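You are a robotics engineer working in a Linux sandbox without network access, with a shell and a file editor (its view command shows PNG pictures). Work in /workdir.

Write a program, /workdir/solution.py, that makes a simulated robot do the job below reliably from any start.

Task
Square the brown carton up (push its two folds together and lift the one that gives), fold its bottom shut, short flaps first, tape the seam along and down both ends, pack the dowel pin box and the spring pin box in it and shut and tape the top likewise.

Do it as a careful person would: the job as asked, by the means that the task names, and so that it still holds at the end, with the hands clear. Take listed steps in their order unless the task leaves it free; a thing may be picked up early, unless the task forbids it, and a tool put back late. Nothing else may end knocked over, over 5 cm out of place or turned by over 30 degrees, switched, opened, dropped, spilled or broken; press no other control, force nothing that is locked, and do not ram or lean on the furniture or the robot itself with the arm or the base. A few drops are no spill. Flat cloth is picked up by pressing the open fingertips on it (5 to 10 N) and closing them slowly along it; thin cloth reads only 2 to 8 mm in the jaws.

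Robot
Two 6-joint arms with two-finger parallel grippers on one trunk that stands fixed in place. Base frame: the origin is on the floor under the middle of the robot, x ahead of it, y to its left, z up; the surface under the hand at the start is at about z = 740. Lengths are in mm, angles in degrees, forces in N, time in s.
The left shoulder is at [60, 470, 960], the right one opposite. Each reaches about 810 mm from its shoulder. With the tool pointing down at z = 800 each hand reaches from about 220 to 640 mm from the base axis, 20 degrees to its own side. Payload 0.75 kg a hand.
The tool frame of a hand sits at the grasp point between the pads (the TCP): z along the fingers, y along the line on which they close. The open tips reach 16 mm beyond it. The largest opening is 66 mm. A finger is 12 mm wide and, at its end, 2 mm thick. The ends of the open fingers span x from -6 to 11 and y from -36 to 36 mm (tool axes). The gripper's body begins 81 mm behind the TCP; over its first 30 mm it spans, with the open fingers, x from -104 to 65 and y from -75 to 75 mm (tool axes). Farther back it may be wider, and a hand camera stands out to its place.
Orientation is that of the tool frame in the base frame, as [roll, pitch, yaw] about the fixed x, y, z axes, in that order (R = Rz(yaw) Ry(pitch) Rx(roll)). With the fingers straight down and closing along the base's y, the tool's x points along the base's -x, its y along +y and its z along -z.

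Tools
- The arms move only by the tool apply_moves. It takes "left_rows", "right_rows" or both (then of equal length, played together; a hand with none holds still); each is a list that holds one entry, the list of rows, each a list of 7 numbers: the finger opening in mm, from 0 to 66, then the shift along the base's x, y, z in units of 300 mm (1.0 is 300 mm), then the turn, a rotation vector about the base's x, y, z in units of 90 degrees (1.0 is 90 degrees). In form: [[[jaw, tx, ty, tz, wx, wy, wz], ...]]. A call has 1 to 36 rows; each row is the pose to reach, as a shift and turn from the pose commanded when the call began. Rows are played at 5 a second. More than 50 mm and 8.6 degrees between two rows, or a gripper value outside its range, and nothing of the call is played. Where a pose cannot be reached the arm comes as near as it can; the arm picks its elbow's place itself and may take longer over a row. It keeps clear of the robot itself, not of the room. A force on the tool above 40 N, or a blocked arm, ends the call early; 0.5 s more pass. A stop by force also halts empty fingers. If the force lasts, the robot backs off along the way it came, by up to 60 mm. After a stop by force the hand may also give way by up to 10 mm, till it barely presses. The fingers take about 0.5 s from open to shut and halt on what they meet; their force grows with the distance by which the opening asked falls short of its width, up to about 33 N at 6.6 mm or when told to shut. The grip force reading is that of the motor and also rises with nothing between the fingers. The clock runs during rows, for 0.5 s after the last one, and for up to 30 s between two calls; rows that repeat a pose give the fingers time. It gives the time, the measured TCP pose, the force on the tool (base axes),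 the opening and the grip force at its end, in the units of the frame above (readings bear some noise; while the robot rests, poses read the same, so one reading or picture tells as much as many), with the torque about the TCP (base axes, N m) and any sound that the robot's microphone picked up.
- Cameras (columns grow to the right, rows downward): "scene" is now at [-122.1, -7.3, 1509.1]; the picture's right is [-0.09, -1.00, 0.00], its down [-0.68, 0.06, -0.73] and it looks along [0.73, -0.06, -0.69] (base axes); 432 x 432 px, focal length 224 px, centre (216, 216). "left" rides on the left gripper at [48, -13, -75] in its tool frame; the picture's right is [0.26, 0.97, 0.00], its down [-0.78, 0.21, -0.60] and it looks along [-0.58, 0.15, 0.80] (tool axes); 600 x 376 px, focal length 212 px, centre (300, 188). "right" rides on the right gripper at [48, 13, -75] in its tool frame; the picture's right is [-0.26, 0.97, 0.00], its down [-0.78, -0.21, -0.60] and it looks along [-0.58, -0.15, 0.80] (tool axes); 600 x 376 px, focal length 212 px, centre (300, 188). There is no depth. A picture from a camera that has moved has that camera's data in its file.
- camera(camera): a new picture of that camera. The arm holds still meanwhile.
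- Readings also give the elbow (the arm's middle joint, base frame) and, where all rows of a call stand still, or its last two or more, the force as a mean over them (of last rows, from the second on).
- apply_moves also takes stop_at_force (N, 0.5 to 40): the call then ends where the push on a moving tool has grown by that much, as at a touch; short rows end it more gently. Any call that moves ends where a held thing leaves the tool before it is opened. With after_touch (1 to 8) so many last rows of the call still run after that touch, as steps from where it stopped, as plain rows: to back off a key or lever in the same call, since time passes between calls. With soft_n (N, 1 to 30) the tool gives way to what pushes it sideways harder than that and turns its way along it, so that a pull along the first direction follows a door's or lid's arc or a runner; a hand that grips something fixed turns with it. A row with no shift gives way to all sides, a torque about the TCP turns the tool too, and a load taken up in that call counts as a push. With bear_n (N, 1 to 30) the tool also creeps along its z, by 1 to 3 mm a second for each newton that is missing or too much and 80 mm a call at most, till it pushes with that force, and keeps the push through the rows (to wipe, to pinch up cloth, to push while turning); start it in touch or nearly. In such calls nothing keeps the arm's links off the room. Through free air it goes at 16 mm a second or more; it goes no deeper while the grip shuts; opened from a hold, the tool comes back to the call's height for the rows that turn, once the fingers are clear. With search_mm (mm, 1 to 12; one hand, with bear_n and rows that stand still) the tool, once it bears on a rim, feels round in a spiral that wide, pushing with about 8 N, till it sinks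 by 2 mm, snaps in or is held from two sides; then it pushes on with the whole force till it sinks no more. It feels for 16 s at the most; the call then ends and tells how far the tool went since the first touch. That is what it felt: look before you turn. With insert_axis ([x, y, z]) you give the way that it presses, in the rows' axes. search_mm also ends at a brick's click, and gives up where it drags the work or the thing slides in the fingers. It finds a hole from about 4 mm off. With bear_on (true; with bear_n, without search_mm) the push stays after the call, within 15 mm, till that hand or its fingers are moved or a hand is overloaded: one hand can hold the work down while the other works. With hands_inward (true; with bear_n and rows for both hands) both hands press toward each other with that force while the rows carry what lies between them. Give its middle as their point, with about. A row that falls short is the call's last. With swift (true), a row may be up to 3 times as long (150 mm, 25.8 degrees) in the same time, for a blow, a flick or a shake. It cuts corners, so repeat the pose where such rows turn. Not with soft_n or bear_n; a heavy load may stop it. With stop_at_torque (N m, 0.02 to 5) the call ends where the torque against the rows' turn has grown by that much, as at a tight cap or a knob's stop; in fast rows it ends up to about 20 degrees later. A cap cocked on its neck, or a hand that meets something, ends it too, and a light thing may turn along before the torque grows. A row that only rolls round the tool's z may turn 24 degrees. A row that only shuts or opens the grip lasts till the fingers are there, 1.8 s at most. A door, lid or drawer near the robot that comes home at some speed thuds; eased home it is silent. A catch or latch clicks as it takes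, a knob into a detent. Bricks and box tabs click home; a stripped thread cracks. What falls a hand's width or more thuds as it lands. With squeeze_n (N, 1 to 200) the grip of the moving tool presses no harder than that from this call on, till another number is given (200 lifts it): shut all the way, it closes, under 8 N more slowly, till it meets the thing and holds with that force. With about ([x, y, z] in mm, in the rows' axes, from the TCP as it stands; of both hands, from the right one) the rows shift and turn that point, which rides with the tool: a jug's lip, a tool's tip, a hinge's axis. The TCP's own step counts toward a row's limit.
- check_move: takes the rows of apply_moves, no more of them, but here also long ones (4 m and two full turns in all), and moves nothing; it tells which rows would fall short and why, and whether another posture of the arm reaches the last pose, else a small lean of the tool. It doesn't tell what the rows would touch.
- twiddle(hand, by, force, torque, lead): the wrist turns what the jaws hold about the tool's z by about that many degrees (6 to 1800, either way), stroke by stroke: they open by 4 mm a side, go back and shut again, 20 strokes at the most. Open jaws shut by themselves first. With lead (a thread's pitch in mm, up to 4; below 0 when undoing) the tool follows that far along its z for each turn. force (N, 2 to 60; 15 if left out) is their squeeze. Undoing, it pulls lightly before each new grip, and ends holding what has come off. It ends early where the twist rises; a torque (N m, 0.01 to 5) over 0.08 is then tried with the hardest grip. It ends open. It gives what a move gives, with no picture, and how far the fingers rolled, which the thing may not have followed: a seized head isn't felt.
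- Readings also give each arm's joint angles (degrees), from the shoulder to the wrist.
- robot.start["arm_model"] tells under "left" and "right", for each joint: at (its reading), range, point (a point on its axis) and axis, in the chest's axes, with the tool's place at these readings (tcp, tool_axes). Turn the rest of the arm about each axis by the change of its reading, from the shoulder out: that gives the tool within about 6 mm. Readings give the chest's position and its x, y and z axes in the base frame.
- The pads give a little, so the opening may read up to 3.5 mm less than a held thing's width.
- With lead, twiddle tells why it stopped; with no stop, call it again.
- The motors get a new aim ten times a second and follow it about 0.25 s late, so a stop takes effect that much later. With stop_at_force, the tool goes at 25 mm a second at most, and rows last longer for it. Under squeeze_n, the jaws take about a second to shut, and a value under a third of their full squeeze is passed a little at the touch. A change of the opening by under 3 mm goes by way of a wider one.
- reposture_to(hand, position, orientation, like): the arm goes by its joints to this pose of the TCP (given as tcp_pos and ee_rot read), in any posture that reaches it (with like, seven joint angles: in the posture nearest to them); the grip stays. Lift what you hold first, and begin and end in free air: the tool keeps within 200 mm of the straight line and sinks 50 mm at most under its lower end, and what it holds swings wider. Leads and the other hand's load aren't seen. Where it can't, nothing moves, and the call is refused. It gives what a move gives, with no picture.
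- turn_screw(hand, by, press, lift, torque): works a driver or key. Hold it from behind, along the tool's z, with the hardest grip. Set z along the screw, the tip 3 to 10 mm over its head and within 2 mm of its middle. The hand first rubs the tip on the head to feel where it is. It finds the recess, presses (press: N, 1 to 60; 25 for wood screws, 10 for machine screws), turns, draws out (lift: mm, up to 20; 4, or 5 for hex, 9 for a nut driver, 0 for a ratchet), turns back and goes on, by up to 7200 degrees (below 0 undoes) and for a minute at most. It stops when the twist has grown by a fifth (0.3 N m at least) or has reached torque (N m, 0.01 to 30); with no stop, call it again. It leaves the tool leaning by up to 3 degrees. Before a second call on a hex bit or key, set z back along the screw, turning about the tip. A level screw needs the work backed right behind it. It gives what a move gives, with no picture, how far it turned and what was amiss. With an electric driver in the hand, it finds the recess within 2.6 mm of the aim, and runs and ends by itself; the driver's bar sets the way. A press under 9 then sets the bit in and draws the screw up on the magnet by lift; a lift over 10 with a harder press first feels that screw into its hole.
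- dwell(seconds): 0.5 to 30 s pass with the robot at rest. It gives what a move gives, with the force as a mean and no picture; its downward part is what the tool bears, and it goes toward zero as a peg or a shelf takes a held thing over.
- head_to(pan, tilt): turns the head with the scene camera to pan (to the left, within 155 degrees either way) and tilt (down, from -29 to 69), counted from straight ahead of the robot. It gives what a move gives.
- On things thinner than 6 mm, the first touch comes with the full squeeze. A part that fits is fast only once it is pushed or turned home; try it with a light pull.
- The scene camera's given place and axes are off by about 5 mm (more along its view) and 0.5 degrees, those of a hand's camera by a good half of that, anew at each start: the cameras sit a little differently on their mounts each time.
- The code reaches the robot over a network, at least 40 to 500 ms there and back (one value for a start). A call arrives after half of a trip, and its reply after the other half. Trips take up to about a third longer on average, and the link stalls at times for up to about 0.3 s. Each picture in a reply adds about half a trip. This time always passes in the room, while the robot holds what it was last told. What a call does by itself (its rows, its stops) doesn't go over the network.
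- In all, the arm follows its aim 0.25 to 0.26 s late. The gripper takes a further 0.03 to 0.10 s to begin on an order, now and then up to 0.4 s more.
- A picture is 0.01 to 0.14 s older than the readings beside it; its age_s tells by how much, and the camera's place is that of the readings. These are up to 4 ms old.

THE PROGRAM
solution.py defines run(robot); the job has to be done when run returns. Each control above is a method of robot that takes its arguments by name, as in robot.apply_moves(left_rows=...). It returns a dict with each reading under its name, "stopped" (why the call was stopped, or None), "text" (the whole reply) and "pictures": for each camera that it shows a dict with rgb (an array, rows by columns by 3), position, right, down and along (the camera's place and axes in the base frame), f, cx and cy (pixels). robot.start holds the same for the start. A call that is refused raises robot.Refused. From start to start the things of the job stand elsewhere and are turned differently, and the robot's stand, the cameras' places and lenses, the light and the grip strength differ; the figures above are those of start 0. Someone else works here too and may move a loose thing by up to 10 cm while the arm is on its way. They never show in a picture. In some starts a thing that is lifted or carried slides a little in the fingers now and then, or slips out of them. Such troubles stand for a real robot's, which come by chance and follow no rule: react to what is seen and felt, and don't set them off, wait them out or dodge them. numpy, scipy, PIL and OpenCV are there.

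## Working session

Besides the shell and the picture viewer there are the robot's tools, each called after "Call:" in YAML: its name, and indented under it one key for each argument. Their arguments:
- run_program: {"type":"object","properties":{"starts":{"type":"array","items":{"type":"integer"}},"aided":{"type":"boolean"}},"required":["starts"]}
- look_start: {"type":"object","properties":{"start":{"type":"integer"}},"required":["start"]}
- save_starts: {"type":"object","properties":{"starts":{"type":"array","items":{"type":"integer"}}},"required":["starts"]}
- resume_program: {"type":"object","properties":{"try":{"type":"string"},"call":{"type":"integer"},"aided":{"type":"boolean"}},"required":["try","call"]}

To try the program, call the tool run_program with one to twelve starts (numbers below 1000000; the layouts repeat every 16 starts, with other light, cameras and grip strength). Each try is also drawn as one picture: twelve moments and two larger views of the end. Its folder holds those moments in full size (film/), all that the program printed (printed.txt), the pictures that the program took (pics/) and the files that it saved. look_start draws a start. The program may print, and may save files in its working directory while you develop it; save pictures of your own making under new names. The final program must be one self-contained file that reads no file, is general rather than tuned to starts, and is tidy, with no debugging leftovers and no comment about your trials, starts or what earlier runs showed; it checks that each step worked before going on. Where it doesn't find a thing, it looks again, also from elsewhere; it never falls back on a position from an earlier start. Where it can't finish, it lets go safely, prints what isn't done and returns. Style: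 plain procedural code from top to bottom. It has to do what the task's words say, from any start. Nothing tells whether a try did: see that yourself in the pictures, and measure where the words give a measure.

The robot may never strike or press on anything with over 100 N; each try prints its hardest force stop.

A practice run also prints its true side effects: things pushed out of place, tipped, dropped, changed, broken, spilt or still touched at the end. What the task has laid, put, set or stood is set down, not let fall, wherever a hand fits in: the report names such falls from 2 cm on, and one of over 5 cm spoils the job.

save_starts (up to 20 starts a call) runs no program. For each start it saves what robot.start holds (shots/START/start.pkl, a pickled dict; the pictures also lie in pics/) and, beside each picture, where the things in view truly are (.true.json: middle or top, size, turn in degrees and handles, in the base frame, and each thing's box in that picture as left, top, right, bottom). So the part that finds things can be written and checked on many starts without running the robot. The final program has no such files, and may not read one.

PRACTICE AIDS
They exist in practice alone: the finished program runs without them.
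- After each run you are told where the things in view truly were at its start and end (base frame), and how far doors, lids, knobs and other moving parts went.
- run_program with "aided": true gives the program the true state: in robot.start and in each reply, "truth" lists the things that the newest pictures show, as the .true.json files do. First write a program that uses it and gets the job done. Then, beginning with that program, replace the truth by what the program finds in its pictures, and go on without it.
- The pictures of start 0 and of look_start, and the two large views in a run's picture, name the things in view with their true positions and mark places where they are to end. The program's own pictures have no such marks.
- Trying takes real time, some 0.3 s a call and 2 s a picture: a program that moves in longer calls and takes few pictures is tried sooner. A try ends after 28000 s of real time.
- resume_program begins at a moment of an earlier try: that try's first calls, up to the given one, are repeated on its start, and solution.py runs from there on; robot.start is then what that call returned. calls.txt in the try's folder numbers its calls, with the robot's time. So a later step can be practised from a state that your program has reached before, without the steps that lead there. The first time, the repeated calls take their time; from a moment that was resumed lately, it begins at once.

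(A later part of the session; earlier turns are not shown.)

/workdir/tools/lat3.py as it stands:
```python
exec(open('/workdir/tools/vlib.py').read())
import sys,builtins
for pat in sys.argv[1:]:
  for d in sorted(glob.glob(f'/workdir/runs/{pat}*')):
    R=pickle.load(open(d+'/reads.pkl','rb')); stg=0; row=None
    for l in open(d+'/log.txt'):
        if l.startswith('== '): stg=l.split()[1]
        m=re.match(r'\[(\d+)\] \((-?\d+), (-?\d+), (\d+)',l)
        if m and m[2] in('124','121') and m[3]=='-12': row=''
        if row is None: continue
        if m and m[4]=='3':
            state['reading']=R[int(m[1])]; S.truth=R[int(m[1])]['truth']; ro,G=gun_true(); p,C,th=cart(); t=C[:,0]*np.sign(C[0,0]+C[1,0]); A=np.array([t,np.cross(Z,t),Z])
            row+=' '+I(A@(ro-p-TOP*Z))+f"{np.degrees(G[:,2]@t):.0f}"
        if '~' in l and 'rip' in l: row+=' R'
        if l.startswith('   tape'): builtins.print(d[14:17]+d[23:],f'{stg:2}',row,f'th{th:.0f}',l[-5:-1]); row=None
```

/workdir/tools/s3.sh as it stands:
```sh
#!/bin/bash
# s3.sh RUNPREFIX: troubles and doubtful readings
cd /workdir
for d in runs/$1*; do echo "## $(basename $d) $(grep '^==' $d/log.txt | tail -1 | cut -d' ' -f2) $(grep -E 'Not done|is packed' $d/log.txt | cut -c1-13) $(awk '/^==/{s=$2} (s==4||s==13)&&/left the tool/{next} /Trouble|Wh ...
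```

Call:
run_program:
  starts: [258,259,261,262,264,266,270,275]
  aided: true

```text
start 258: the program ran to its end; ended at 1298 s after 643 calls; force stops 0; side effects: pin carton back is still touched; picture: runs/100_start258/film.png
truly, at the start (base frame, mm): brown carton middle [350.0, 57.0, 742.0], turned -98.0 degrees; dowel pin box middle [594.0, 161.0, 757.0], turned 121.0 degrees; brown carton inside top [306.0, 63.0, 813.0], turned -98.0 degrees; spring pin box middle [483.0, -173.0, 757.0], turned 66.0 degrees; brown carton back wall middle [331.0, -82.0, 751.0], turned to 178.0 degrees (shut 90.0, open 0.0); brown carton back top flap middle [416.0, -94.0, 751.0], turned to 0.0 degrees (shut 90.0, open 0.0); brown carton back bottom flap middle [245.0, -70.0, 751.0], turned to 0.0 degrees (shut 90.0, open 0.0); brown carton left wall middle [354.0, 87.0, 748.0], turned to 2.0 degrees (shut 90.0, open 0.0); red tape gun middle [415.0, 339.0, 769.0], turned 2.0 degrees; brown carton left bottom flap middle [273.0, 98.0, 748.0], turned to 0.0 degrees (shut 90.0, open 0.0); brown carton left top flap middle [436.0, 75.0, 748.0], turned to 0.0 degrees (shut 90.0, open 0.0); brown carton front top flap middle [436.0, 45.0, 742.0], turned to 0.0 degrees (shut 90.0, open 0.0); brown carton front bottom flap middle [265.0, 69.0, 742.0], turned to 0.0 degrees (shut 90.0, open 0.0)
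truly, at the end (base frame, mm): brown carton middle [352.0, -18.0, 792.0], turned -136.0 degrees; dowel pin box middle [325.0, 69.0, 764.0], turned 136.0 degrees; brown carton left top flap middle [347.0, 77.0, 840.0], turned to 88.6 degrees (shut 90.0, open 0.0); brown carton back top flap middle [266.0, 61.0, 866.0], turned to 50.4 degrees (shut 90.0, open 0.0); brown carton left wall middle [372.0, 103.0, 792.0], turned to 87.3 degrees (shut 90.0, open 0.0); red tape gun middle [411.0, 347.0, 769.0], turned 2.0 degrees; brown carton front top flap middle [332.0, 2.0, 866.0], turned to 49.9 degrees (shut 90.0, open 0.0); brown carton back wall middle [246.0, 80.0, 792.0], turned to 92.7 degrees (shut 90.0, open 0.0); long pillar middle [682.0, -436.0, 792.0], turned 90.0 degrees; thumb nut middle [622.0, -436.0, 756.0], turned 90.0 degrees; feed roller middle [502.0, -492.0, 759.0], turned 90.0 degrees; feed roller middle [562.0, -492.0, 759.0], turned 90.0 degrees; brown carton right top flap middle [251.0, -14.0, 838.0], turned to 91.6 degrees (shut 90.0, open 0.0); roller shaft middle [682.0, -548.0, 815.0], turned 90.0 degrees; kitting board middle [592.0, -492.0, 756.0], turned -90.0 degrees; short sleeve middle [562.0, -548.0, 763.0], turned 90.0 degrees
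truly, parts that move: brown carton back wall turns from 90 (shut) to 0 (open) degrees: 178 at the start, 47.7 to 178 on the way, 92.7 at the end; brown carton back top flap turns from 90 (shut) to 0 (open) degrees: 0 at the start, -97 to 90.4 on the way, 50.4 at the end; brown carton back bottom flap turns from 90 (shut) to 0 (open) degrees: 0 at the start, -8.7 to 90.4 on the way, 90 at the end; brown carton left wall turns from 90 (shut) to 0 (open) degrees: 2 at the start, 2 to 132.3 on the way, 87.3 at the end; brown carton left bottom flap turns from 90 (shut) to 0 (open) degrees: 0 at the start, 0 to 159.4 on the way, 89.7 at the end; brown carton left top flap turns from 90 (shut) to 0 (open) degrees: 0 at the start, -35 to 144 on the way, 88.6 at the end; brown carton front top flap turns from 90 (shut) to 0 (open) degrees: 0 at the start, -34.1 to 90.4 on the way, 49.9 at the end; brown carton front bottom flap turns from 90 (shut) to 0 (open) degrees: 0 at the start, 0 to 90.4 on the way, 90 at the end

start 259: the program ran to its end; ended at 1224 s after 692 calls; force stops 1, the hardest at 40 N; side effects: none; picture: runs/100_start259/film.png
truly, at the start (base frame, mm): dowel pin box middle [632.0, 224.0, 757.0], turned 175.0 degrees; brown carton inside top [360.0, 221.0, 813.0], turned -61.0 degrees; spring pin box middle [548.0, -24.0, 757.0], turned 112.0 degrees; brown carton back bottom flap middle [391.0, 79.0, 751.0], turned to 0.0 degrees (shut 90.0, open 0.0); brown carton left wall middle [384.0, 269.0, 748.0], turned to 2.0 degrees (shut 90.0, open 0.0); brown carton left bottom flap middle [312.0, 229.0, 748.0], turned to 0.0 degrees (shut 90.0, open 0.0); brown carton back wall middle [467.0, 121.0, 751.0], turned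 to 178.0 degrees (shut 90.0, open 0.0); brown carton front bottom flap middle [323.0, 201.0, 742.0], turned to 0.0 degrees (shut 90.0, open 0.0); red tape gun middle [410.0, 440.0, 769.0], turned 2.0 degrees; brown carton left top flap middle [456.0, 310.0, 748.0], turned to 0.0 degrees (shut 90.0, open 0.0); brown carton front top flap middle [474.0, 285.0, 742.0], turned to 0.0 degrees (shut 90.0, open 0.0); brown carton back top flap middle [542.0, 163.0, 751.0], turned to 0.0 degrees (shut 90.0, open 0.0); bronze bush middle [502.0, -336.0, 757.0], turned 90.0 degrees; feed roller middle [502.0, -392.0, 759.0], turned 90.0 degrees
truly, at the end (base frame, mm): brown carton middle [390.0, -27.0, 792.0], turned -87.0 degrees; dowel pin box middle [316.0, -12.0, 763.0], turned 4.0 degrees; brown carton inside top [319.0, -30.0, 748.0], turned -87.0 degrees; spring pin box middle [518.0, -150.0, 762.0], turned 129.0 degrees; red tape gun middle [410.0, 450.0, 769.0], turned 5.0 degrees; feed roller middle [502.0, -392.0, 759.0], turned 90.0 degrees; bronze bush middle [502.0, -336.0, 757.0], turned 90.0 degrees; bronze bush middle [502.0, -448.0, 757.0], turned 90.0 degrees; brown carton right top flap middle [325.0, -146.0, 873.0], turned to -19.1 degrees (shut 90.0, open 0.0); feed roller middle [562.0, -392.0, 759.0], turned 90.0 degrees; short sleeve middle [562.0, -448.0, 763.0], turned 90.0 degrees; roller shaft middle [682.0, -448.0, 815.0], turned 90.0 degrees; kitting board middle [592.0, -392.0, 756.0], turned -90.0 degrees; thumb nut middle [622.0, -336.0, 756.0], turned 90.0 degrees; long pillar middle [682.0, -336.0, 792.0], turned 90.0 degrees; toothed pulley middle [622.0, -448.0, 755.0], turned 90.0 degrees
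truly, parts that move: brown carton back bottom flap turns from 90 (shut) to 0 (open) degrees: 0 at the start, -7.1 to 90.5 on the way, 90 at the end; brown carton left wall turns from 90 (shut) to 0 (open) degrees: 2 at the start, 2 to 135 on the way, 87.3 at the end; brown carton left bottom flap turns from 90 (shut) to 0 (open) degrees: 0 at the start, 0 to 157 on the way, 89.7 at the end; brown carton back wall turns from 90 (shut) to 0 (open) degrees: 178 at the start, 45 to 178 on the way, 92.7 at the end; brown carton front bottom flap turns from 90 (shut) to 0 (open) degrees: 0 at the start, 0 to 90.4 on the way, 90 at the end; brown carton left top flap turns from 90 (shut) to 0 (open) degrees: 0 at the start, -38.3 to 0 on the way, -18.5 at the end; brown carton front top flap turns from 90 (shut) to 0 (open) degrees: 0 at the start, -36.7 to 3.8 on the way, -18.6 at the end; brown carton back top flap turns from 90 (shut) to 0 (open) degrees: 0 at the start, -97 to 5 on the way, -54.9 at the end

start 261: the program ran to its end; ended at 786 s after 417 calls; force stops 16, the hardest at 56 N; side effects: none; picture: runs/100_start261/film.png
truly, at the start (base frame, mm): dowel pin box middle [586.0, 10.0, 757.0], turned -95.0 degrees; brown carton inside top [332.0, 60.0, 813.0], turned -90.0 degrees; spring pin box middle [627.0, -136.0, 757.0], turned 40.0 degrees; red tape gun middle [415.0, 239.0, 769.0], turned 2.0 degrees; brown carton left wall middle [376.0, 90.0, 748.0], turned to 2.0 degrees (shut 90.0, open 0.0); brown carton left top flap middle [459.0, 90.0, 748.0], turned to 0.0 degrees (shut 90.0, open 0.0); brown carton left bottom flap middle [294.0, 90.0, 748.0], turned to 0.0 degrees (shut 90.0, open 0.0); brown carton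 front top flap middle [463.0, 60.0, 742.0], turned to 0.0 degrees (shut 90.0, open 0.0); brown carton front bottom flap middle [290.0, 60.0, 742.0], turned to 0.0 degrees (shut 90.0, open 0.0); bronze bush middle [502.0, -648.0, 757.0], turned 90.0 degrees; brown carton back wall middle [376.0, -80.0, 751.0], turned to 178.0 degrees (shut 90.0, open 0.0); feed roller middle [502.0, -592.0, 759.0], turned 90.0 degrees; brown carton back top flap middle [463.0, -80.0, 751.0], turned to 0.0 degrees (shut 90.0, open 0.0); brown carton back bottom flap middle [290.0, -80.0, 751.0], turned to 0.0 degrees (shut 90.0, open 0.0); short sleeve middle [562.0, -648.0, 763.0], turned 90.0 degrees; feed unit base middle [562.0, -790.0, 803.0], turned -90.0 degrees
truly, at the end (base frame, mm): brown carton middle [541.0, 155.0, 861.0], turned -152.0 degrees; dowel pin box middle [613.0, -24.0, 757.0], turned -121.0 degrees; brown carton inside top [575.0, 92.0, 906.0], turned -152.0 degrees; spring pin box middle [627.0, -136.0, 757.0], turned 40.0 degrees; brown carton front bottom flap middle [558.0, 124.0, 912.0], turned to 90.4 degrees (shut 90.0, open 0.0); brown carton right bottom flap middle [514.0, 58.0, 906.0], turned to 94.2 degrees (shut 90.0, open 0.0); brown carton back bottom flap middle [586.0, 57.0, 912.0], turned to 90.3 degrees (shut 90.0, open 0.0); brown carton right wall middle [481.0, 43.0, 861.0], turned to 87.2 degrees (shut 90.0, open 0.0); red tape gun middle [434.0, 238.0, 769.0], turned 3.0 degrees; brown carton front top flap middle [540.0, 158.0, 775.0], turned to -4.5 degrees (shut 90.0, open 0.0); brown carton right top flap middle [481.0, 43.0, 779.0], turned to -1.0 degrees (shut 90.0, open 0.0); bronze bush middle [502.0, -536.0, 757.0], turned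 90.0 degrees; long pillar middle [682.0, -536.0, 792.0], turned 90.0 degrees; thumb nut middle [622.0, -536.0, 756.0], turned 90.0 degrees; feed roller middle [502.0, -592.0, 759.0], turned 90.0 degrees; feed roller middle [562.0, -592.0, 759.0], turned 90.0 degrees
truly, parts that move: brown carton left wall turns from 90 (shut) to 0 (open) degrees: 2 at the start, 2 to 135 on the way, 87.2 at the end; brown carton left top flap turns from 90 (shut) to 0 (open) degrees: 0 at the start, 0 to 1.2 on the way, 1.2 at the end; brown carton left bottom flap turns from 90 (shut) to 0 (open) degrees: 0 at the start, 0 to 164 on the way, 96.4 at the end; brown carton front top flap turns from 90 (shut) to 0 (open) degrees: 0 at the start, -21.6 to 2.5 on the way, -4.5 at the end; brown carton front bottom flap turns from 90 (shut) to 0 (open) degrees: 0 at the start, 0 to 90.6 on the way, 90.4 at the end; brown carton back wall turns from 90 (shut) to 0 (open) degrees: 178 at the start, 45 to 178 on the way, 92.8 at the end; brown carton back top flap turns from 90 (shut) to 0 (open) degrees: 0 at the start, 0 to 4.2 on the way, 2.9 at the end; brown carton back bottom flap turns from 90 (shut) to 0 (open) degrees: 0 at the start, -5.9 to 90.5 on the way, 90.3 at the end

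start 262: the program ran to its end; ended at 1340 s after 696 calls; force stops 0; side effects: none; picture: runs/100_start262/film.png
truly, at the start (base frame, mm): dowel pin box middle [590.0, 51.0, 757.0], turned -166.0 degrees; brown carton inside top [308.0, -63.0, 813.0], turned -62.0 degrees; spring pin box middle [637.0, -62.0, 757.0], turned -169.0 degrees; brown carton back bottom flap middle [337.0, -206.0, 751.0], turned to 0.0 degrees (shut 90.0, open 0.0); brown carton back wall middle [413.0, -165.0, 751.0], turned to 178.0 degrees (shut 90.0, open 0.0); brown carton front bottom flap middle [271.0, -83.0, 742.0], turned to 0.0 degrees (shut 90.0, open 0.0); brown carton left bottom flap middle [260.0, -54.0, 748.0], turned to 0.0 degrees (shut 90.0, open 0.0); brown carton left wall middle [333.0, -15.0, 748.0], turned to 2.0 degrees (shut 90.0, open 0.0); brown carton back top flap middle [489.0, -124.0, 751.0], turned to 0.0 degrees (shut 90.0, open 0.0); brown carton front top flap middle [423.0, -1.0, 742.0], turned to 0.0 degrees (shut 90.0, open 0.0); brown carton left top flap middle [405.0, 24.0, 748.0], turned to 0.0 degrees (shut 90.0, open 0.0)
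truly, at the end (base frame, mm): brown carton middle [371.0, -41.0, 792.0], turned -136.0 degrees; brown carton left top flap middle [367.0, 54.0, 839.0], turned to 90.1 degrees (shut 90.0, open 0.0); brown carton back top flap middle [291.0, 32.0, 843.0], turned to 90.0 degrees (shut 90.0, open 0.0); brown carton front top flap middle [346.0, -15.0, 843.0], turned to 90.4 degrees (shut 90.0, open 0.0); brown carton right top flap middle [270.0, -36.0, 837.0], turned to 92.9 degrees (shut 90.0, open 0.0); brown carton left wall middle [392.0, 80.0, 792.0], turned to 87.3 degrees (shut 90.0, open 0.0); brown carton back wall middle [267.0, 58.0, 792.0], turned to 92.7 degrees (shut 90.0, open 0.0); brown carton right wall middle [246.0, -62.0, 792.0], turned to 87.3 degrees (shut 90.0, open 0.0); red tape gun middle [407.0, 245.0, 769.0], turned 1.0 degrees
truly, parts that move: brown carton back bottom flap turns from 90 (shut) to 0 (open) degrees: 0 at the start, -6.3 to 90.5 on the way, 90 at the end; brown carton back wall turns from 90 (shut) to 0 (open) degrees: 178 at the start, 45 to 178 on the way, 92.7 at the end; brown carton front bottom flap turns from 90 (shut) to 0 (open) degrees: 0 at the start, 0 to 90.5 on the way, 90 at the end; brown carton left bottom flap turns from 90 (shut) to 0 (open) degrees: 0 at the start, 0 to 167 on the way, 89.7 at the end; brown carton left wall turns from 90 (shut) to 0 (open) degrees: 2 at the start, 2 to 135 on the way, 87.3 at the end; brown carton back top flap turns from 90 (shut) to 0 (open) degrees: 0 at the start, -98.8 to 90.4 on the way, 90 at the end; brown carton front top flap turns from 90 (shut) to 0 (open) degrees: 0 at the start, -38.6 to 90.4 on the way, 90.4 at the end; brown carton left top flap turns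 from 90 (shut) to 0 (open) degrees: 0 at the start, -39.3 to 144.2 on the way, 90.1 at the end

start 264: the program ran to its end; ended at 1111 s after 640 calls; force stops 0; side effects: none; picture: runs/100_start264/film.png
truly, at the start (base frame, mm): dowel pin box middle [594.0, 82.0, 757.0], turned -163.0 degrees; brown carton inside top [328.0, -14.0, 813.0], turned -80.0 degrees; spring pin box middle [585.0, -167.0, 757.0], turned -99.0 degrees; bronze bush middle [502.0, -648.0, 757.0], turned 90.0 degrees; feed roller middle [502.0, -592.0, 759.0], turned 90.0 degrees; short sleeve middle [562.0, -648.0, 763.0], turned 90.0 degrees; feed unit base middle [562.0, -790.0, 803.0], turned -90.0 degrees; feed roller middle [562.0, -592.0, 759.0], turned 90.0 degrees; short sleeve middle [562.0, -932.0, 763.0], turned 90.0 degrees; feed roller middle [502.0, -988.0, 759.0], turned 90.0 degrees; toothed pulley middle [622.0, -648.0, 755.0], turned 90.0 degrees; kitting board middle [592.0, -592.0, 756.0], turned -90.0 degrees; roller shaft middle [682.0, -648.0, 815.0], turned 90.0 degrees; feed roller middle [562.0, -988.0, 759.0], turned 90.0 degrees; toothed pulley middle [622.0, -932.0, 755.0], turned 90.0 degrees; top plate middle [682.0, -790.0, 745.0], turned -90.0 degrees
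truly, at the end (base frame, mm): brown carton middle [353.0, -21.0, 792.0], turned -136.0 degrees; dowel pin box middle [331.0, 53.0, 764.0], turned -44.0 degrees; brown carton left top flap middle [349.0, 74.0, 840.0], turned to 88.6 degrees (shut 90.0, open 0.0); brown carton back top flap middle [266.0, 60.0, 868.0], turned to 44.7 degrees (shut 90.0, open 0.0); brown carton front top flap middle [334.0, -1.0, 866.0], turned to 49.8 degrees (shut 90.0, open 0.0); red tape gun middle [437.0, 251.0, 769.0], turned 0.0 degrees; brown carton back wall middle [249.0, 78.0, 792.0], turned to 92.6 degrees (shut 90.0, open 0.0); brown carton right top flap middle [253.0, -17.0, 837.0], turned to 93.0 degrees (shut 90.0, open 0.0); long pillar middle [682.0, -536.0, 792.0], turned 90.0 degrees; thumb nut middle [622.0, -536.0, 756.0], turned 90.0 degrees; feed roller middle [502.0, -592.0, 759.0], turned 90.0 degrees; feed roller middle [562.0, -592.0, 759.0], turned 90.0 degrees; brown carton right wall middle [228.0, -42.0, 792.0], turned to 87.4 degrees (shut 90.0, open 0.0)
truly, parts that move: brown carton back wall turns from 90 (shut) to 0 (open) degrees: 178 at the start, 45 to 178 on the way, 92.6 at the end; brown carton back bottom flap turns from 90 (shut) to 0 (open) degrees: 0 at the start, -7.3 to 90.5 on the way, 90 at the end; brown carton back top flap turns from 90 (shut) to 0 (open) degrees: 0 at the start, -112.5 to 90.5 on the way, 44.7 at the end; brown carton left wall turns from 90 (shut) to 0 (open) degrees: 2 at the start, 2 to 135 on the way, 87.4 at the end; brown carton left bottom flap turns from 90 (shut) to 0 (open) degrees: 0 at the start, 0 to 165.8 on the way, 89.7 at the end; brown carton left top flap turns from 90 (shut) to 0 (open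) degrees: 0 at the start, -38.6 to 144.3 on the way, 88.6 at the end; brown carton front bottom flap turns from 90 (shut) to 0 (open) degrees: 0 at the start, 0 to 90.6 on the way, 90 at the end; brown carton right bottom flap turns from 90 (shut) to 0 (open) degrees: 0 at the start, 0 to 161 on the way, 89.7 at the end

start 266: the program ran to its end; ended at 1186 s after 664 calls; force stops 0; side effects: none; picture: runs/100_start266/film.png
truly, at the start (base frame, mm): brown carton middle [385.0, 67.0, 742.0], turned -79.0 degrees; dowel pin box middle [638.0, 197.0, 757.0], turned 149.0 degrees; brown carton inside top [341.0, 59.0, 813.0], turned -79.0 degrees; spring pin box middle [631.0, 62.0, 757.0], turned -71.0 degrees; red tape gun middle [430.0, 336.0, 769.0], turned 0.0 degrees; brown carton left wall middle [379.0, 97.0, 748.0], turned to 2.0 degrees (shut 90.0, open 0.0); brown carton left top flap middle [460.0, 112.0, 748.0], turned to 0.0 degrees (shut 90.0, open 0.0); brown carton left bottom flap middle [298.0, 81.0, 748.0], turned to 0.0 degrees (shut 90.0, open 0.0); brown carton back bottom flap middle [327.0, -87.0, 751.0], turned to 0.0 degrees (shut 90.0, open 0.0); brown carton front top flap middle [470.0, 83.0, 742.0], turned to 0.0 degrees (shut 90.0, open 0.0); brown carton front bottom flap middle [300.0, 51.0, 742.0], turned to 0.0 degrees (shut 90.0, open 0.0); brown carton back wall middle [411.0, -70.0, 751.0], turned to 178.0 degrees (shut 90.0, open 0.0); brown carton back top flap middle [496.0, -54.0, 751.0], turned to 0.0 degrees (shut 90.0, open 0.0)
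truly, at the end (base frame, mm): brown carton middle [397.0, -57.0, 792.0], turned -134.0 degrees; brown carton left top flap middle [391.0, 38.0, 838.0], turned to 91.2 degrees (shut 90.0, open 0.0); brown carton back top flap middle [317.0, 15.0, 843.0], turned to 89.9 degrees (shut 90.0, open 0.0); brown carton right top flap middle [297.0, -56.0, 839.0], turned to 90.4 degrees (shut 90.0, open 0.0); brown carton front top flap middle [372.0, -33.0, 843.0], turned to 90.4 degrees (shut 90.0, open 0.0); brown carton left wall middle [415.0, 64.0, 792.0], turned to 88.0 degrees (shut 90.0, open 0.0); brown carton right wall middle [273.0, -82.0, 792.0], turned to 88.0 degrees (shut 90.0, open 0.0); brown carton back wall middle [291.0, 40.0, 792.0], turned to 92.0 degrees (shut 90.0, open 0.0); red tape gun middle [426.0, 334.0, 769.0], turned -3.0 degrees
truly, parts that move: brown carton left wall turns from 90 (shut) to 0 (open) degrees: 2 at the start, 2 to 135 on the way, 88 at the end; brown carton left top flap turns from 90 (shut) to 0 (open) degrees: 0 at the start, -39.1 to 158.1 on the way, 91.2 at the end; brown carton left bottom flap turns from 90 (shut) to 0 (open) degrees: 0 at the start, 0 to 161.4 on the way, 89.7 at the end; brown carton back bottom flap turns from 90 (shut) to 0 (open) degrees: 0 at the start, -6 to 90.5 on the way, 90 at the end; brown carton front top flap turns from 90 (shut) to 0 (open) degrees: 0 at the start, -35.5 to 90.4 on the way, 90.4 at the end; brown carton front bottom flap turns from 90 (shut) to 0 (open) degrees: 0 at the start, 0 to 90.5 on the way, 90 at the end; brown carton back wall turns from 90 (shut) to 0 (open) degrees: 178 at the start, 45 to 178 on the way, 92 at the end; brown carton back top flap turns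 from 90 (shut) to 0 (open) degrees: 0 at the start, -97.1 to 90.4 on the way, 89.9 at the end

start 270: the program ran to its end; ended at 1238 s after 677 calls; force stops 0; side effects: none; picture: runs/100_start270/film.png
truly, at the start (base frame, mm): dowel pin box middle [625.0, 68.0, 757.0], turned -4.0 degrees; brown carton inside top [361.0, 162.0, 813.0], turned -99.0 degrees; spring pin box middle [610.0, -81.0, 757.0], turned 18.0 degrees; brown carton left bottom flap middle [328.0, 197.0, 748.0], turned to 0.0 degrees (shut 90.0, open 0.0); brown carton left wall middle [410.0, 185.0, 748.0], turned to 2.0 degrees (shut 90.0, open 0.0); brown carton front bottom flap middle [320.0, 168.0, 742.0], turned to 0.0 degrees (shut 90.0, open 0.0); red tape gun middle [428.0, 344.0, 769.0], turned 1.0 degrees; brown carton left top flap middle [491.0, 172.0, 748.0], turned to 0.0 degrees (shut 90.0, open 0.0); feed unit base middle [562.0, -690.0, 803.0], turned -90.0 degrees; bronze bush middle [502.0, -832.0, 757.0], turned 90.0 degrees; feed roller middle [502.0, -492.0, 759.0], turned 90.0 degrees; brown carton back bottom flap middle [299.0, 29.0, 751.0], turned to 0.0 degrees (shut 90.0, open 0.0); brown carton back wall middle [384.0, 17.0, 751.0], turned to 178.0 degrees (shut 90.0, open 0.0); short sleeve middle [562.0, -832.0, 763.0], turned 90.0 degrees; feed roller middle [502.0, -888.0, 759.0], turned 90.0 degrees; feed roller middle [562.0, -492.0, 759.0], turned 90.0 degrees
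truly, at the end (base frame, mm): brown carton middle [377.0, -46.0, 792.0], turned -136.0 degrees; brown carton left top flap middle [375.0, 48.0, 839.0], turned to 90.0 degrees (shut 90.0, open 0.0); brown carton back top flap middle [299.0, 28.0, 843.0], turned to 90.0 degrees (shut 90.0, open 0.0); brown carton front top flap middle [353.0, -20.0, 843.0], turned to 90.4 degrees (shut 90.0, open 0.0); brown carton right top flap middle [277.0, -41.0, 837.0], turned to 93.3 degrees (shut 90.0, open 0.0); brown carton left wall middle [399.0, 74.0, 792.0], turned to 87.3 degrees (shut 90.0, open 0.0); brown carton right wall middle [252.0, -66.0, 792.0], turned to 87.3 degrees (shut 90.0, open 0.0); brown carton back wall middle [274.0, 54.0, 792.0], turned to 92.7 degrees (shut 90.0, open 0.0); red tape gun middle [430.0, 346.0, 769.0], turned 1.0 degrees
truly, parts that move: brown carton left bottom flap turns from 90 (shut) to 0 (open) degrees: 0 at the start, 0 to 159.1 on the way, 89.7 at the end; brown carton left wall turns from 90 (shut) to 0 (open) degrees: 2 at the start, 2 to 131.2 on the way, 87.3 at the end; brown carton front bottom flap turns from 90 (shut) to 0 (open) degrees: 0 at the start, 0 to 90.5 on the way, 90 at the end; brown carton left top flap turns from 90 (shut) to 0 (open) degrees: 0 at the start, -35.9 to 144.1 on the way, 90 at the end; brown carton back bottom flap turns from 90 (shut) to 0 (open) degrees: 0 at the start, -8.1 to 90.5 on the way, 90 at the end; brown carton back wall turns from 90 (shut) to 0 (open) degrees: 178 at the start, 48.8 to 178 on the way, 92.7 at the end; brown carton back top flap turns from 90 (shut) to 0 (open) degrees: 0 at the start, -97.1 to 90.5 on the way, 90 at the end; brown carton right bottom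 flap turns from 90 (shut) to 0 (open) degrees: 0.1 at the start, 0.1 to 166.1 on the way, 89.7 at the end

start 275: the program ran to its end; ended at 1974 s after 1027 calls; force stops 11, the hardest at 40 N; side effects: none; picture: runs/100_start275/film.png
truly, at the start (base frame, mm): dowel pin box middle [632.0, 224.0, 757.0], turned 175.0 degrees; brown carton inside top [359.0, 222.0, 813.0], turned -61.0 degrees; spring pin box middle [548.0, -23.0, 757.0], turned 112.0 degrees; feed unit base middle [562.0, -590.0, 803.0], turned -90.0 degrees; short sleeve middle [562.0, -732.0, 763.0], turned 90.0 degrees; red tape gun middle [410.0, 440.0, 769.0], turned 2.0 degrees; feed roller middle [502.0, -788.0, 759.0], turned 90.0 degrees; brown carton left top flap middle [456.0, 310.0, 748.0], turned to 0.0 degrees (shut 90.0, open 0.0); feed roller middle [502.0, -392.0, 759.0], turned 90.0 degrees; brown carton left wall middle [384.0, 270.0, 748.0], turned to 2.0 degrees (shut 90.0, open 0.0); brown carton front top flap middle [474.0, 285.0, 742.0], turned to 0.0 degrees (shut 90.0, open 0.0); feed roller middle [562.0, -788.0, 759.0], turned 90.0 degrees; toothed pulley middle [622.0, -732.0, 755.0], turned 90.0 degrees; brown carton left bottom flap middle [312.0, 230.0, 748.0], turned to 0.0 degrees (shut 90.0, open 0.0); feed roller middle [562.0, -392.0, 759.0], turned 90.0 degrees; toothed pulley middle [622.0, -448.0, 755.0], turned 90.0 degrees
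truly, at the end (base frame, mm): brown carton middle [405.0, -59.0, 792.0], turned -132.0 degrees; brown carton right top flap middle [304.0, -61.0, 836.0], turned to 95.0 degrees (shut 90.0, open 0.0); brown carton left top flap middle [396.0, 35.0, 839.0], turned to 90.8 degrees (shut 90.0, open 0.0); brown carton front top flap middle [379.0, -35.0, 843.0], turned to 90.4 degrees (shut 90.0, open 0.0); brown carton back top flap middle [321.0, 9.0, 843.0], turned to 90.1 degrees (shut 90.0, open 0.0); brown carton right wall middle [282.0, -89.0, 792.0], turned to 87.3 degrees (shut 90.0, open 0.0); brown carton left wall middle [418.0, 62.0, 792.0], turned to 87.3 degrees (shut 90.0, open 0.0); brown carton back wall middle [295.0, 33.0, 792.0], turned to 92.7 degrees (shut 90.0, open 0.0)
truly, parts that move: brown carton left top flap turns from 90 (shut) to 0 (open) degrees: 0 at the start, -35.6 to 153.8 on the way, 90.8 at the end; brown carton left wall turns from 90 (shut) to 0 (open) degrees: 2 at the start, 2 to 135 on the way, 87.3 at the end; brown carton front top flap turns from 90 (shut) to 0 (open) degrees: 0 at the start, -33.7 to 90.4 on the way, 90.4 at the end; brown carton left bottom flap turns from 90 (shut) to 0 (open) degrees: 0 at the start, 0 to 160.8 on the way, 89.7 at the end; brown carton front bottom flap turns from 90 (shut) to 0 (open) degrees: 0 at the start, 0 to 90.4 on the way, 90 at the end; brown carton back top flap turns from 90 (shut) to 0 (open) degrees: 0 at the start, -95.8 to 90.5 on the way, 90.1 at the end; brown carton back wall turns from 90 (shut) to 0 (open) degrees: 178 at the start, 45 to 178 on the way, 92.7 at the end; brown carton back bottom flap turns from 90 (shut) to 0 (open) degrees: 0 at the start,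 -6.9 to 90.5 on the way, 90 at the end
```

```bash
cd /workdir; tools/s3.sh 100 900; python tools/lat3.py 100 2>&1 | grep -v front
```

```text
## 100_start258 15 Not done: tap 0: cal left 0.71 [-3.5 1.6 -2.8 0.2];0: cal right 0.69 [ 3. -2. 4.8 -1.5];0: cal right 0.6 [ 7.4 -0.9 11.1 -1.8];6:T 0 0.42 0.66;11: in (-18,5,-11) [(199,-274)757, (-17,10)763];12: in (42,1,-11) [(45,9)764, (-20,10)763];15:! a pose was out of reach;15: at tape bring slew carry call 581;15:! a pose was out of reach;15: at tape bring slew carry call 595;15:! a pose was out of reach;15: at tape bring slew carry call 609;15:! a pose was out of reach;15: at tape bring slew carry call 623;15:! a pose was out of reach;15: at tape bring slew carry call 637;
## 100_start259 12 Not done: pac 0: cal right 0.74 [ 3.2 -4.7 3.3 -4.2];0: cal right 0.56 [ 7.9 -3.6 10.8 -4.7];6:T 0 06 0.73;11: in (23,-17,-11) [(20,1)763, (-42,-229)757];12: news 34;12:! what the hand came for has beend;12: at pack_box take_box call 560;12: news 56;12: [606] Fr;12:! Fr;12: at pack_box take_box settle call 606;12:! the fingers did not get the box;12: at pack_box call 631;12:! the fingers did not get the box;12: at pack_box call 655;12:! a box was not found;12: at pack_box call 688;
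## 100_start261 6 Not done: tap 6: [265] Fl;6: [266] Fl;6: [267] Fl;6: [268] Fl;6: [269] Fl;6: [270] Fl;6: [271] Fl;6: [272] Fl;6: [273] Fl;6: [274] Fl;6: [275] Fl;6: [276] Fl;6: [277] Fl;6: [278] Fl;6: [288] Fl;6:! Fl;6: at tape use_gun put_gun call 288;6: [320] Fl;6:! Fl;6: at tape see_gun right_fallen_gun relay_gun call 320;6:! the fingers did not get the fallen tape gun;6: at tape see_gun right_fallen_gun call 356;6: news 127;6:! the carton has beend;6: at tape bring slew carry approach call 406;6:! the left hand cannot reach [ 707. 168. 1010.];6: at tape bring slew carry approach come_over call 413;
## 100_start262 16 The carton is 6:T 0 0.57 0.53;11: news 57;11: news 29;11: news 11;11: in (-21,-20,-11) [(74,-257)757, (-23,3)763];12: in (36,-11,-11) [(37,-7)764, (-24,2)763];15:T 0 0.66 0.72;
## 100_start264 15 Not done: tap 6:T 0 0.78 0.52;11: news 21;11: news 19;11: in (-23,-21,-11) [(92,-265)757, (-23,1)763];12: in (40,-22,-11) [(38,-3)764, (-24,2)763];15:! a pose was out of reach;15: at tape bring slew carry call 578;15:! a pose was out of reach;15: at tape bring slew carry call 592;15:! a pose was out of reach;15: at tape bring slew carry call 606;15:! a pose was out of reach;15: at tape bring slew carry call 620;15:! a pose was out of reach;15: at tape bring slew carry call 634;
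## 100_start266 16 The carton is 6:T 0 0.47 0.58;11: in (21,-8,-11) [(21,5)763, (62,-309)757];12: news 45;12: news 38;12: in (-30,6,-11) [(22,5)763, (-37,9)764];15:T 0 0.48 0.60;
## 100_start270 16 The carton is 6:T 0 0.61 0.63;11: in (-17,9,-11) [(85,-308)757, (-19,12)763];12: in (43,-13,-11) [(44,3)764, (-20,12)763];15:T 0 0.65 0.71;
## 100_start275 16 The carton is 6:T 0 0.60 0.58;11: in (23,-16,-11) [(25,3)763, (-55,-215)757];12: news 22;12: news 24;12: in (-35,5,-11) [(26,3)763, (-35,8)764];15: [662] Fl;15: [663] Fl;15: [664] Fl;15: [665] Fl;15: [666] Fl;15:! the tape does not hold the flaps;15: at call 723;15: [767] Fl;15: [768] Fl;15: [769] Fl;15:! the tape does not hold the flaps;15: at call 823;15: [868] Fl;15: [869] Fl;15: [870] Fl;15:! the tape does not hold the flaps;15: at call 924;15:T 0 0.69 0.66;
100258 6   (118,-3,-14)-8 R (118,-10,-19)-10 R (118,-12,-47)-9 th87 0.66
100259 6   (120,5,-12)-6 R (118,2,-17)-5 R (117,-2,-45)-5 th87 0.73
100262 6   (119,4,-10)-6 R (117,-2,-17)-4 R (116,-6,-44)-2 th87 0.53
100262 15  (116,5,-12)-7 R (117,3,-15)-7 (115,6,-14)-6 R (115,6,-43)-5 th87 0.72
100264 6   (118,4,-6)-6 R (118,-2,-11)-6 R (117,-6,-37)-6 R th87 0.52
100266 6   (118,-1,-14)-6 R (117,-7,-18)-4 R (116,-13,-42)-4 th87 0.58
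100266 15  (118,4,-16)-6 R (117,-3,-20)-7 R (116,-2,-47)-6 R th88 0.60
100270 6   (118,-4,-15)-7 R (117,-9,-19)-7 R (117,-13,-45)-7 th87 0.63
100270 15  (121,8,-14)-5 R (115,4,-15)-5 R (115,5,-44)-4 th87 0.71
100275 6   (119,-5,-14)-7 R (117,-13,-18)-6 R (117,-14,-41)-6 th87 0.58
100275 15  (117,4,-13)-6 R (116,0,-18)-7 R (117,-4,-48)-7 R th87 0.66
```

```bash
cd /workdir && for r in 258 264; do sed -n '/^== 14/,$p' runs/100_start$r/log.txt | cut -c1-260 | head -12; done; grep -n "out of reach" runs/100_start258/calls.txt | head -2 | cut -c1-600; sed -n '/^== 6/,$p' runs/100_start261/log.txt | cut -c1-150 | head -32
```

```text
== 14 folding the top's long flaps @528
   fit (305,-51,79,92,85,52,90,53) 0.03 | e(0,0,-1) z792 th87 bt=51 ft=50 lt=89 rt=92
== 15 taping the top @550
    [0 F20 g219 th87 w(0,0,-2)] [3 F6 g219 th87 w(0,0,-3)] [6 F4 g218 th87 w(0,0,-2)] [9 F10 g216 th87 w(0,0,-2)] [11 F7 g216 th87 w(0,0,-2)] (-32,28,-4)
   fit (298,32,44,93,86,57,89,52) 0.02 | e(-1,0,0) z792 th87 bt=51 ft=50 lt=89 rt=92
   right hand out of reach, approached as far as the arm can: row 6 (row 6: the arm would meet the robot's body; 
Trouble while taping the top: a pose was out of reach
    at tape:2095 bring:1966 slew:809 carry:778 move:277 play:385 call 581
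   fit (298,32,44,93,88,58,89,51) 0.02 | e(0,1,0) z792 th87 bt=50 ft=50 lt=89 rt=92
   right hand out of reach, approached as far as the arm can: row 6 (row 6: the arm would meet the robot's body; 
Trouble while taping the top: a pose was out of reach
    at tape:2095 bring:1966 slew:809 carry:778 move:277 play:385 call 595
== 14 folding the top's long flaps @525
   fit (321,-34,87,94,90,51,90,52) 0.00 | e(-4,3,0) z792 th87 bt=45 ft=50 lt=89 rt=93
== 15 taping the top @547
    [0 F14 g211 th87 w(0,0,-3)] [3 F9 g211 th87 w(0,0,-3)] [6 F4 g209 th87 w(0,0,-3)] [9 F9 g207 th87 w(0,0,-3)] [11 F8 g207 th87 w(0,0,-3)] (-28,26,-4)
   fit (296,32,45,93,91,46,89,50) 0.03 | e(-5,4,1) z792 th87 bt=45 ft=50 lt=89 rt=93
   right hand out of reach, approached as far as the arm can: row 6 (row 6: the arm would meet the robot's body; 
Trouble while taping the top: a pose was out of reach
    at tape:2095 bring:1966 slew:809 carry:778 move:277 play:385 call 578
   fit (298,33,45,91,93,46,90,51) 0.04 | e(-3,4,1) z792 th87 bt=45 ft=50 lt=89 rt=93
   right hand out of reach, approached as far as the arm can: row 6 (row 6: the arm would meet the robot's body; 
Trouble while taping the top: a pose was out of reach
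    at tape:2095 bring:1966 slew:809 carry:778 move:277 play:385 call 592
== 6 taping the bottom @184
    [0 F16 g214 th87 w(0,0,2)] [3 F3 g214 th87 w(0,0,2)] [6 F-1 g213 th87 w(0,0,3)] [9 F7 g212 th87 w(0,0,2)] [11 F2 g212 th87 w(0,0,2)] (0,-3,-1)
   fit (314,4,45,87,90,55,89,51) 0.03 | e(0,1,0) z861 th87 bb=50 fb=53 lb=97 rb=95
   gun (319,218,769) 1 e(-3,0,1)
[224] bar: R (322,22,928) d(-6,1,6) F(7,8,17)
      C(315,3,861) a(70,71,0) c(0,0,-100) th87 bb=87 bt=3 fb=90 lb=97 rb=95
   closer (2,3,0) 0 (4952,5314)
[235] gun: L (372,223,765) d(1,1,3) F(0,0,5) o21.7
   lifted 21.7 33.2 (125,32,142)(0,-5,2)
[240] (90, 45, 10, 25)b(0,-3,-1) felt(90,28,46) true(80,16,50) al11 gz(-11,-2)
   hold (119,28,148) (1,-5,4) true (128,15,150)(1,-5,1) (14595,15196)
[243] (-115, 60, 78, 25)b(-1,-1,-2) felt(-114,26,62) true(-108,33,58) al79 gz(-5,0)
   hold (122,37,147) (-1,-5,5) true (125,35,147)(-2,-6,2) (8050,8716)
[246] (-140, -56, 94, -4)b(-1,-1,-2) felt(-139,-3,-54) true(-136,1,-54) al94 gz(-5,-1)
[247] (-112, -54, 94, -4)b(6,-2,2) felt(-118,-2,-56) true(-117,-1,-57) al93 gz(-2,-1)
[248] (-86, -46, 94, -4)b(20,-6,4) felt(-106,2,-50) true(-117,1,-53) al88 gz(-1,-1)
   ~rip, rip
[249] (-86, -2, 94, -4)b(18,-5,1) felt(-104,1,-3) true(-117,2,-6) al87 gz(-2,-1)
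   ~rip
[250] (-86, 6, 94, -4)b(14,-3,-1) felt(-100,-1,7) true(-112,2,4) al88 gz(-4,-1)
[251] (-86, 14, 94, -4)b(10,-2,-2) felt(-96,-2,16) true(-108,1,13) al88 gz(-3,-1)
[252] (-76, -8, 78)b(19,-2,-10) felt(-95,2,2) true(-112,3,3) al71 gz(-3,-1)
[253] (-70, -8, 78)b(23,-3,-10) felt(-93,3,2) true(-113,7,4) al69 gz(-3,0)
[254] (-70, -8, 78)b(23,-2,-16) felt(-93,2,-1) true(-114,3,0) al69 gz(-3,-1)
   ~rip
[255] (-70, -8, 78)b(23,-3,-15) felt(-93,3,-5) true(-116,4,-3) al68 gz(-3,-1)
[256] (-35, -8, 78)b(44,-9,-7) felt(-79,9,-17) true(-116,19,-10) al62 gz(-6,4)
[260] hold: R (296,-89,911) d(-2,-3,-7) F(2,1,4)
      C(365,50,861) a(64,77,0) c(0,0,-100) th88 bb=87 fb=90
[261] (-15, -8, 68, -3)b(0,1,0) felt(-15,-4,-24) true(-117,4,-26) al65 gz(-2,1)
   ~snap
[262] (5, -8, 54, -3)b(1,0,-2) felt(4,-3,-32) true(-128,4,-29) al50 gz(-2,2)
```

```bash
cd /workdir && sed -n '/^== 15/,$p' runs/100_start275/log.txt | cut -c1-130 | sed -E 's/stopped in row.*left hand.: the force on the tool/F/' | head -62; for d in runs/09[489]* runs/100*; do grep -hE "\] \((-86, -?[0-9]+, 94|-76|-70)" $d/log.txt | sed -E 's/.*\] \((-?[0-9]+), (-?[0-9]+).*b\((-?[0-9]+),.*/\1:\2:\3/' | awk -F: '$2==-46{if(s!="")print s; s="|"; next}{s=s" "($1==-86?$2"/":"b")$3}END{print s}'; done | sort | uniq -c | sort -k3 | awk '{$1="";printf "%s",$0}'
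```

```text
== 15 taping the top @574
    [0 F19 g216 th87 w(0,0,-2)] [3 F7 g215 th87 w(0,0,-2)] [6 F2 g214 th87 w(0,0,-2)] [9 F12 g215 th87 w(0,0,-3)] [11 F13 g215 th8
   fit (350,-18,43,93,89,53,93,50) 0.00 | e(-1,2,-1) z792 th87 bt=51 ft=50 lt=90 rt=95
    [0 F16 g217 th87 w(0,0,-2)] [3 F4 g217 th87 w(0,0,-2)] [6 F15 g215 th87 w(0,0,-3)] [7 F15 g215 th87 w(0,0,-3)] (17,-19,-4)
   fit (347,-12,48,93,88,55,91,50) 0.00 | e(-1,2,0) z792 th87 bt=51 ft=50 lt=90 rt=95
   gun (325,433,769) 8 e(4,6,1)
[640] bar: R (346,9,847) d(-14,4,-8) F(4,5,14)
      C(349,-15,792) a(66,75,0) c(0,0,100) th87 bt=90 ft=88 lt=91 rt=95
   closer (-5,-4,0) -1 (8699,8928)
[650] gun: L (374,431,767) d(4,-5,5) F(0,-1,5) o21.8
   lifted 21.8 32.6 (132,38,134)(-3,-4,1)
[655] (90, 45, 10, 25)b(1,-1,-3) felt(89,26,48) true(84,20,63) al9 gz(-10,-3)
   hold (122,13,143) (4,-3,1) true (127,6,144)(3,-5,1) (14707,15487)
[658] (-115, 60, 78, 25)b(2,3,-3) felt(-117,22,63) true(-103,31,71) al81 gz(-5,-2)
   hold (122,32,142) (0,-4,4) true (121,27,134)(-1,-6,1) (8521,9042)
[661] (-140, -56, 94, -4)b(1,1,0) felt(-141,-5,-56) true(-143,1,-45) al92 gz(-3,-2)
   [662] STOP F passed its limit at 40 N (the readings
   [663] STOP F passed its limit at 40 N (the readings
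[663] (-112, -54, 94, -4)b(0,0,0) felt(-117,-4,-77) true(-119,2,-66) al94 gz(0,0)
   [664] STOP F passed its limit at 40 N (the readings
   [665] STOP F passed its limit at 40 N (the readings
[665] (-86, -46, 94, -4)b(0,0,0) felt(-115,-3,-83) true(-116,1,-73) al94 gz(0,0)
   [666] STOP F passed its limit at 40 N (the readings
   ~rip
[667] (-86, -46, 94, -4)b(25,4,-17) felt(-101,-8,-29) true(-116,-1,-20) al86 gz(-3,-3)
   ~rip
[668] (-86, -46, 94, -4)b(21,5,-21) felt(-101,-9,-25) true(-115,0,-16) al86 gz(-5,-3)
[669] (-86, -2, 94, -4)b(7,10,-25) felt(-88,-14,23) true(-96,-8,32) al90 gz(-2,-4)
[670] (-76, -8, 78)b(4,11,-21) felt(-75,-11,13) true(-88,-5,23) al74 gz(-2,-3)
[671] (-70, -8, 78)b(4,10,-21) felt(-68,-10,13) true(-82,-5,23) al73 gz(-2,-3)
[672] (-70, -8, 78)b(1,11,-21) felt(-66,-11,15) true(-79,-5,25) al74 gz(-3,-3)
[673] (-70, -8, 78)b(2,12,-24) felt(-67,-12,20) true(-78,-6,31) al74 gz(-3,-3)
[674] (-35, -8, 78)b(4,12,-19) felt(-39,-12,20) true(-49,-7,31) al74 gz(-2,-3)
[678] hold: R (324,-95,867) d(-11,8,15) F(3,2,4)
      C(350,-14,792) a(67,74,0) c(0,0,100) th87 bt=70 ft=70
[679] (-15, -8, 68, -3)b(4,13,-26) felt(-19,-16,28) true(-31,-9,38) al64 gz(-4,-2)
   ~snap
[680] (5, -8, 54, -3)b(5,8,-26) felt(0,-11,35) true(-14,-3,46) al50 gz(-3,-1)
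[681] (25, -8, 38, -3)b(3,10,-26) felt(22,-13,42) true(9,-4,54) al35 gz(-5,0)
[682] (45, -8, 22, -3)b(1,9,-25) felt(44,-12,48) true(33,-6,59) al21 gz(-8,0)
[683] (62, -8, 8, -3)b(1,10,-27) felt(61,-13,57) true(51,-5,68) al7 gz(-9,1)
[684] (76, -8, 4, -4)b(1,10,-27) felt(75,-14,67) true(65,-6,77) al3 gz(-9,1)
[685] (84, -8, 4, -4)b(0,9,-26) felt(84,-13,65) true(74,-4,76) al3 gz(-8,1)
[686] (92, -8, 4, -4)b(1,9,-25) felt(91,-13,64) true(82,-4,73) al4 gz(-8,1)
[687] (100, -8, 4, -4)b(1,10,-25) felt(99,-14,64) true(90,-5,75) al3 gz(-8,1)
[688] (108, -8, 4, -4)b(1,10,-26) felt(107,-14,65) true(97,-5,76) al3 gz(-8,1)
[689] (116, -8, 4, -4)b(1,10,-25) felt(115,-14,64) true(106,-4,73) al4 gz(-8,1)
[690] (124, -8, 4, -4)b(1,10,-25) felt(123,-14,64) true(113,-5,75) al3 gz(-8,1)
[691] (132, -8, 4, -4)b(1,9,-25) felt(131,-13,65) true(122,-4,72) al4 gz(-8,1)
[692] (140, -8, 4, -4)b(1,9,-25) felt(139,-13,64) true(129,-3,74) al3 gz(-8,1)
[693] (148, -8, 4, -4)b(2,9,-26) felt(146,-13,65) true(137,-4,75) al3 gz(-8,1)
[694] (156, -8, 4, -4)b(2,10,-26) felt(154,-14,65) true(145,-6,73) al4 gz(-9,1)
[695] (164, -8, 4, -4)b(1,9,-25) felt(163,-13,64) true(153,-3,74) al4 gz(-8,1)
[696] (172, -8, 4, -4)b(1,10,-26) felt(171,-14,65) true(162,-5,73) al4 gz(-8,1)
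[697] (121, -12, 3, -6)b(0,10,-26) felt(172,-16,61) true(163,-8,69) al3 gz(-9,1)
[698] (102, -12, 3)b(1,10,-23) felt(152,-19,58) true(142,-12,69) al2 gz(-9,1)
[699] (102, -12, 3)b(1,11,-21) felt(142,-20,56) true(132,-10,66) al2 gz(-8,2)
[700] (102, -12, 3)b(1,11,-24) felt(132,-30,60) true(122,-22,69) al3 gz(-9,1)
[701] (102, -42, 3)b(0,11,-24) felt(133,-30,29) true(123,-21,38) al3 gz(-8,1)
[703] (114, -44, 78)b(4,13,-23) felt(141,-32,26) true(129,-27,36) al74 gz(-2,-3)
[704] (100, 110, 60, 200)b(4,11,-23) felt(127,170,180) true(117,177,189) al57 gz(-3,-2)
   gun (294,420,769) 4 e(4,6,1)
 | | -2/0 b1 b3 b4 b4 | -2/10 6/1 b2 b6 b6 | -2/10 6/4 b5 b7 b5 b5 | -2/12 6/1 b2 b4 b4 | -2/12 6/1 b3 b7 b6 | -2/12 6/1 b3 b7 b7 | -2/12 6/2 b3 b6 b6 | -2/12 6/2 b4 b7 b7 | -2/13 6/1 b2 b6 b6 | -2/13 6/1 b3 b6 b5 | -2/13 6/4 b6 b8 b5 b4 | -2/13 6/5 b11 b16 b17 | -2/14 6/11 14/1 b2 b6 b6 | -2/14 6/2 b3 b7 b7 | -2/15 6/0 b1 b4 b4 b4 | -2/15 6/1 b1 b6 b5 | -2/15 6/1 b2 b5 b5 | -2/15 6/1 b3 b7 b7 | -2/15 6/13 14/0 b2 b6 b6 | -2/16 6/11 14/1 b2 b4 b4 | -2/16 6/13 14/2 b3 b6 | -2/16 6/7 b11 b17 b18 | -2/16 6/8 b3 b7 | -2/17 6/13 14/2 b1 b5 | -2/17 6/14 14/1 b3 b5 b5 | -2/17 6/14 14/1 b3 b6 | -2/17 6/7 b11 b17 b17 | -2/17 6/8 b1 b5 b5 | -2/18 6/13 14/0 b2 b4 b4 | -2/18 6/13 14/2 b2 b6 b6 | -2/18 6/13 14/2 b3 b7 | -2/18 6/14 14/0 b2 b6 | -2/18 6/14 14/10 b19 b23 b23 b23 | -2/18 6/14 14/2 b2 b6 | -2/18 6/17 14/14 22/4 b1 b6 b1 | -2/18 6/4 b1 b6 b6 | -2/19 6/14 14/0 b3 b7 | -2/19 6/15 14/1 b3 b6 b5 | -2/19 6/15 14/2 b2 b6 | -2/19 6/15 14/2 b2 b7 | -2/20 6/13 14/0 b2 b8 | -2/20 6/15 14/1 b1 b7 | -2/21 6/12 14/1 b4 b9 b5 | -2/21 6/17 14/12 22/1 b2 b7 b4 | -2/21 6/20 14/16 22/2 b3 b8 b2 b1 | -2/3 b2 b2 | -2/5 b2 b4 | -2/6 b1 b5 b5 | -2/6 b2 b6 b6 | -2/7 b4 b4 b1 b2 | -2/9 b2 b5 b4
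```

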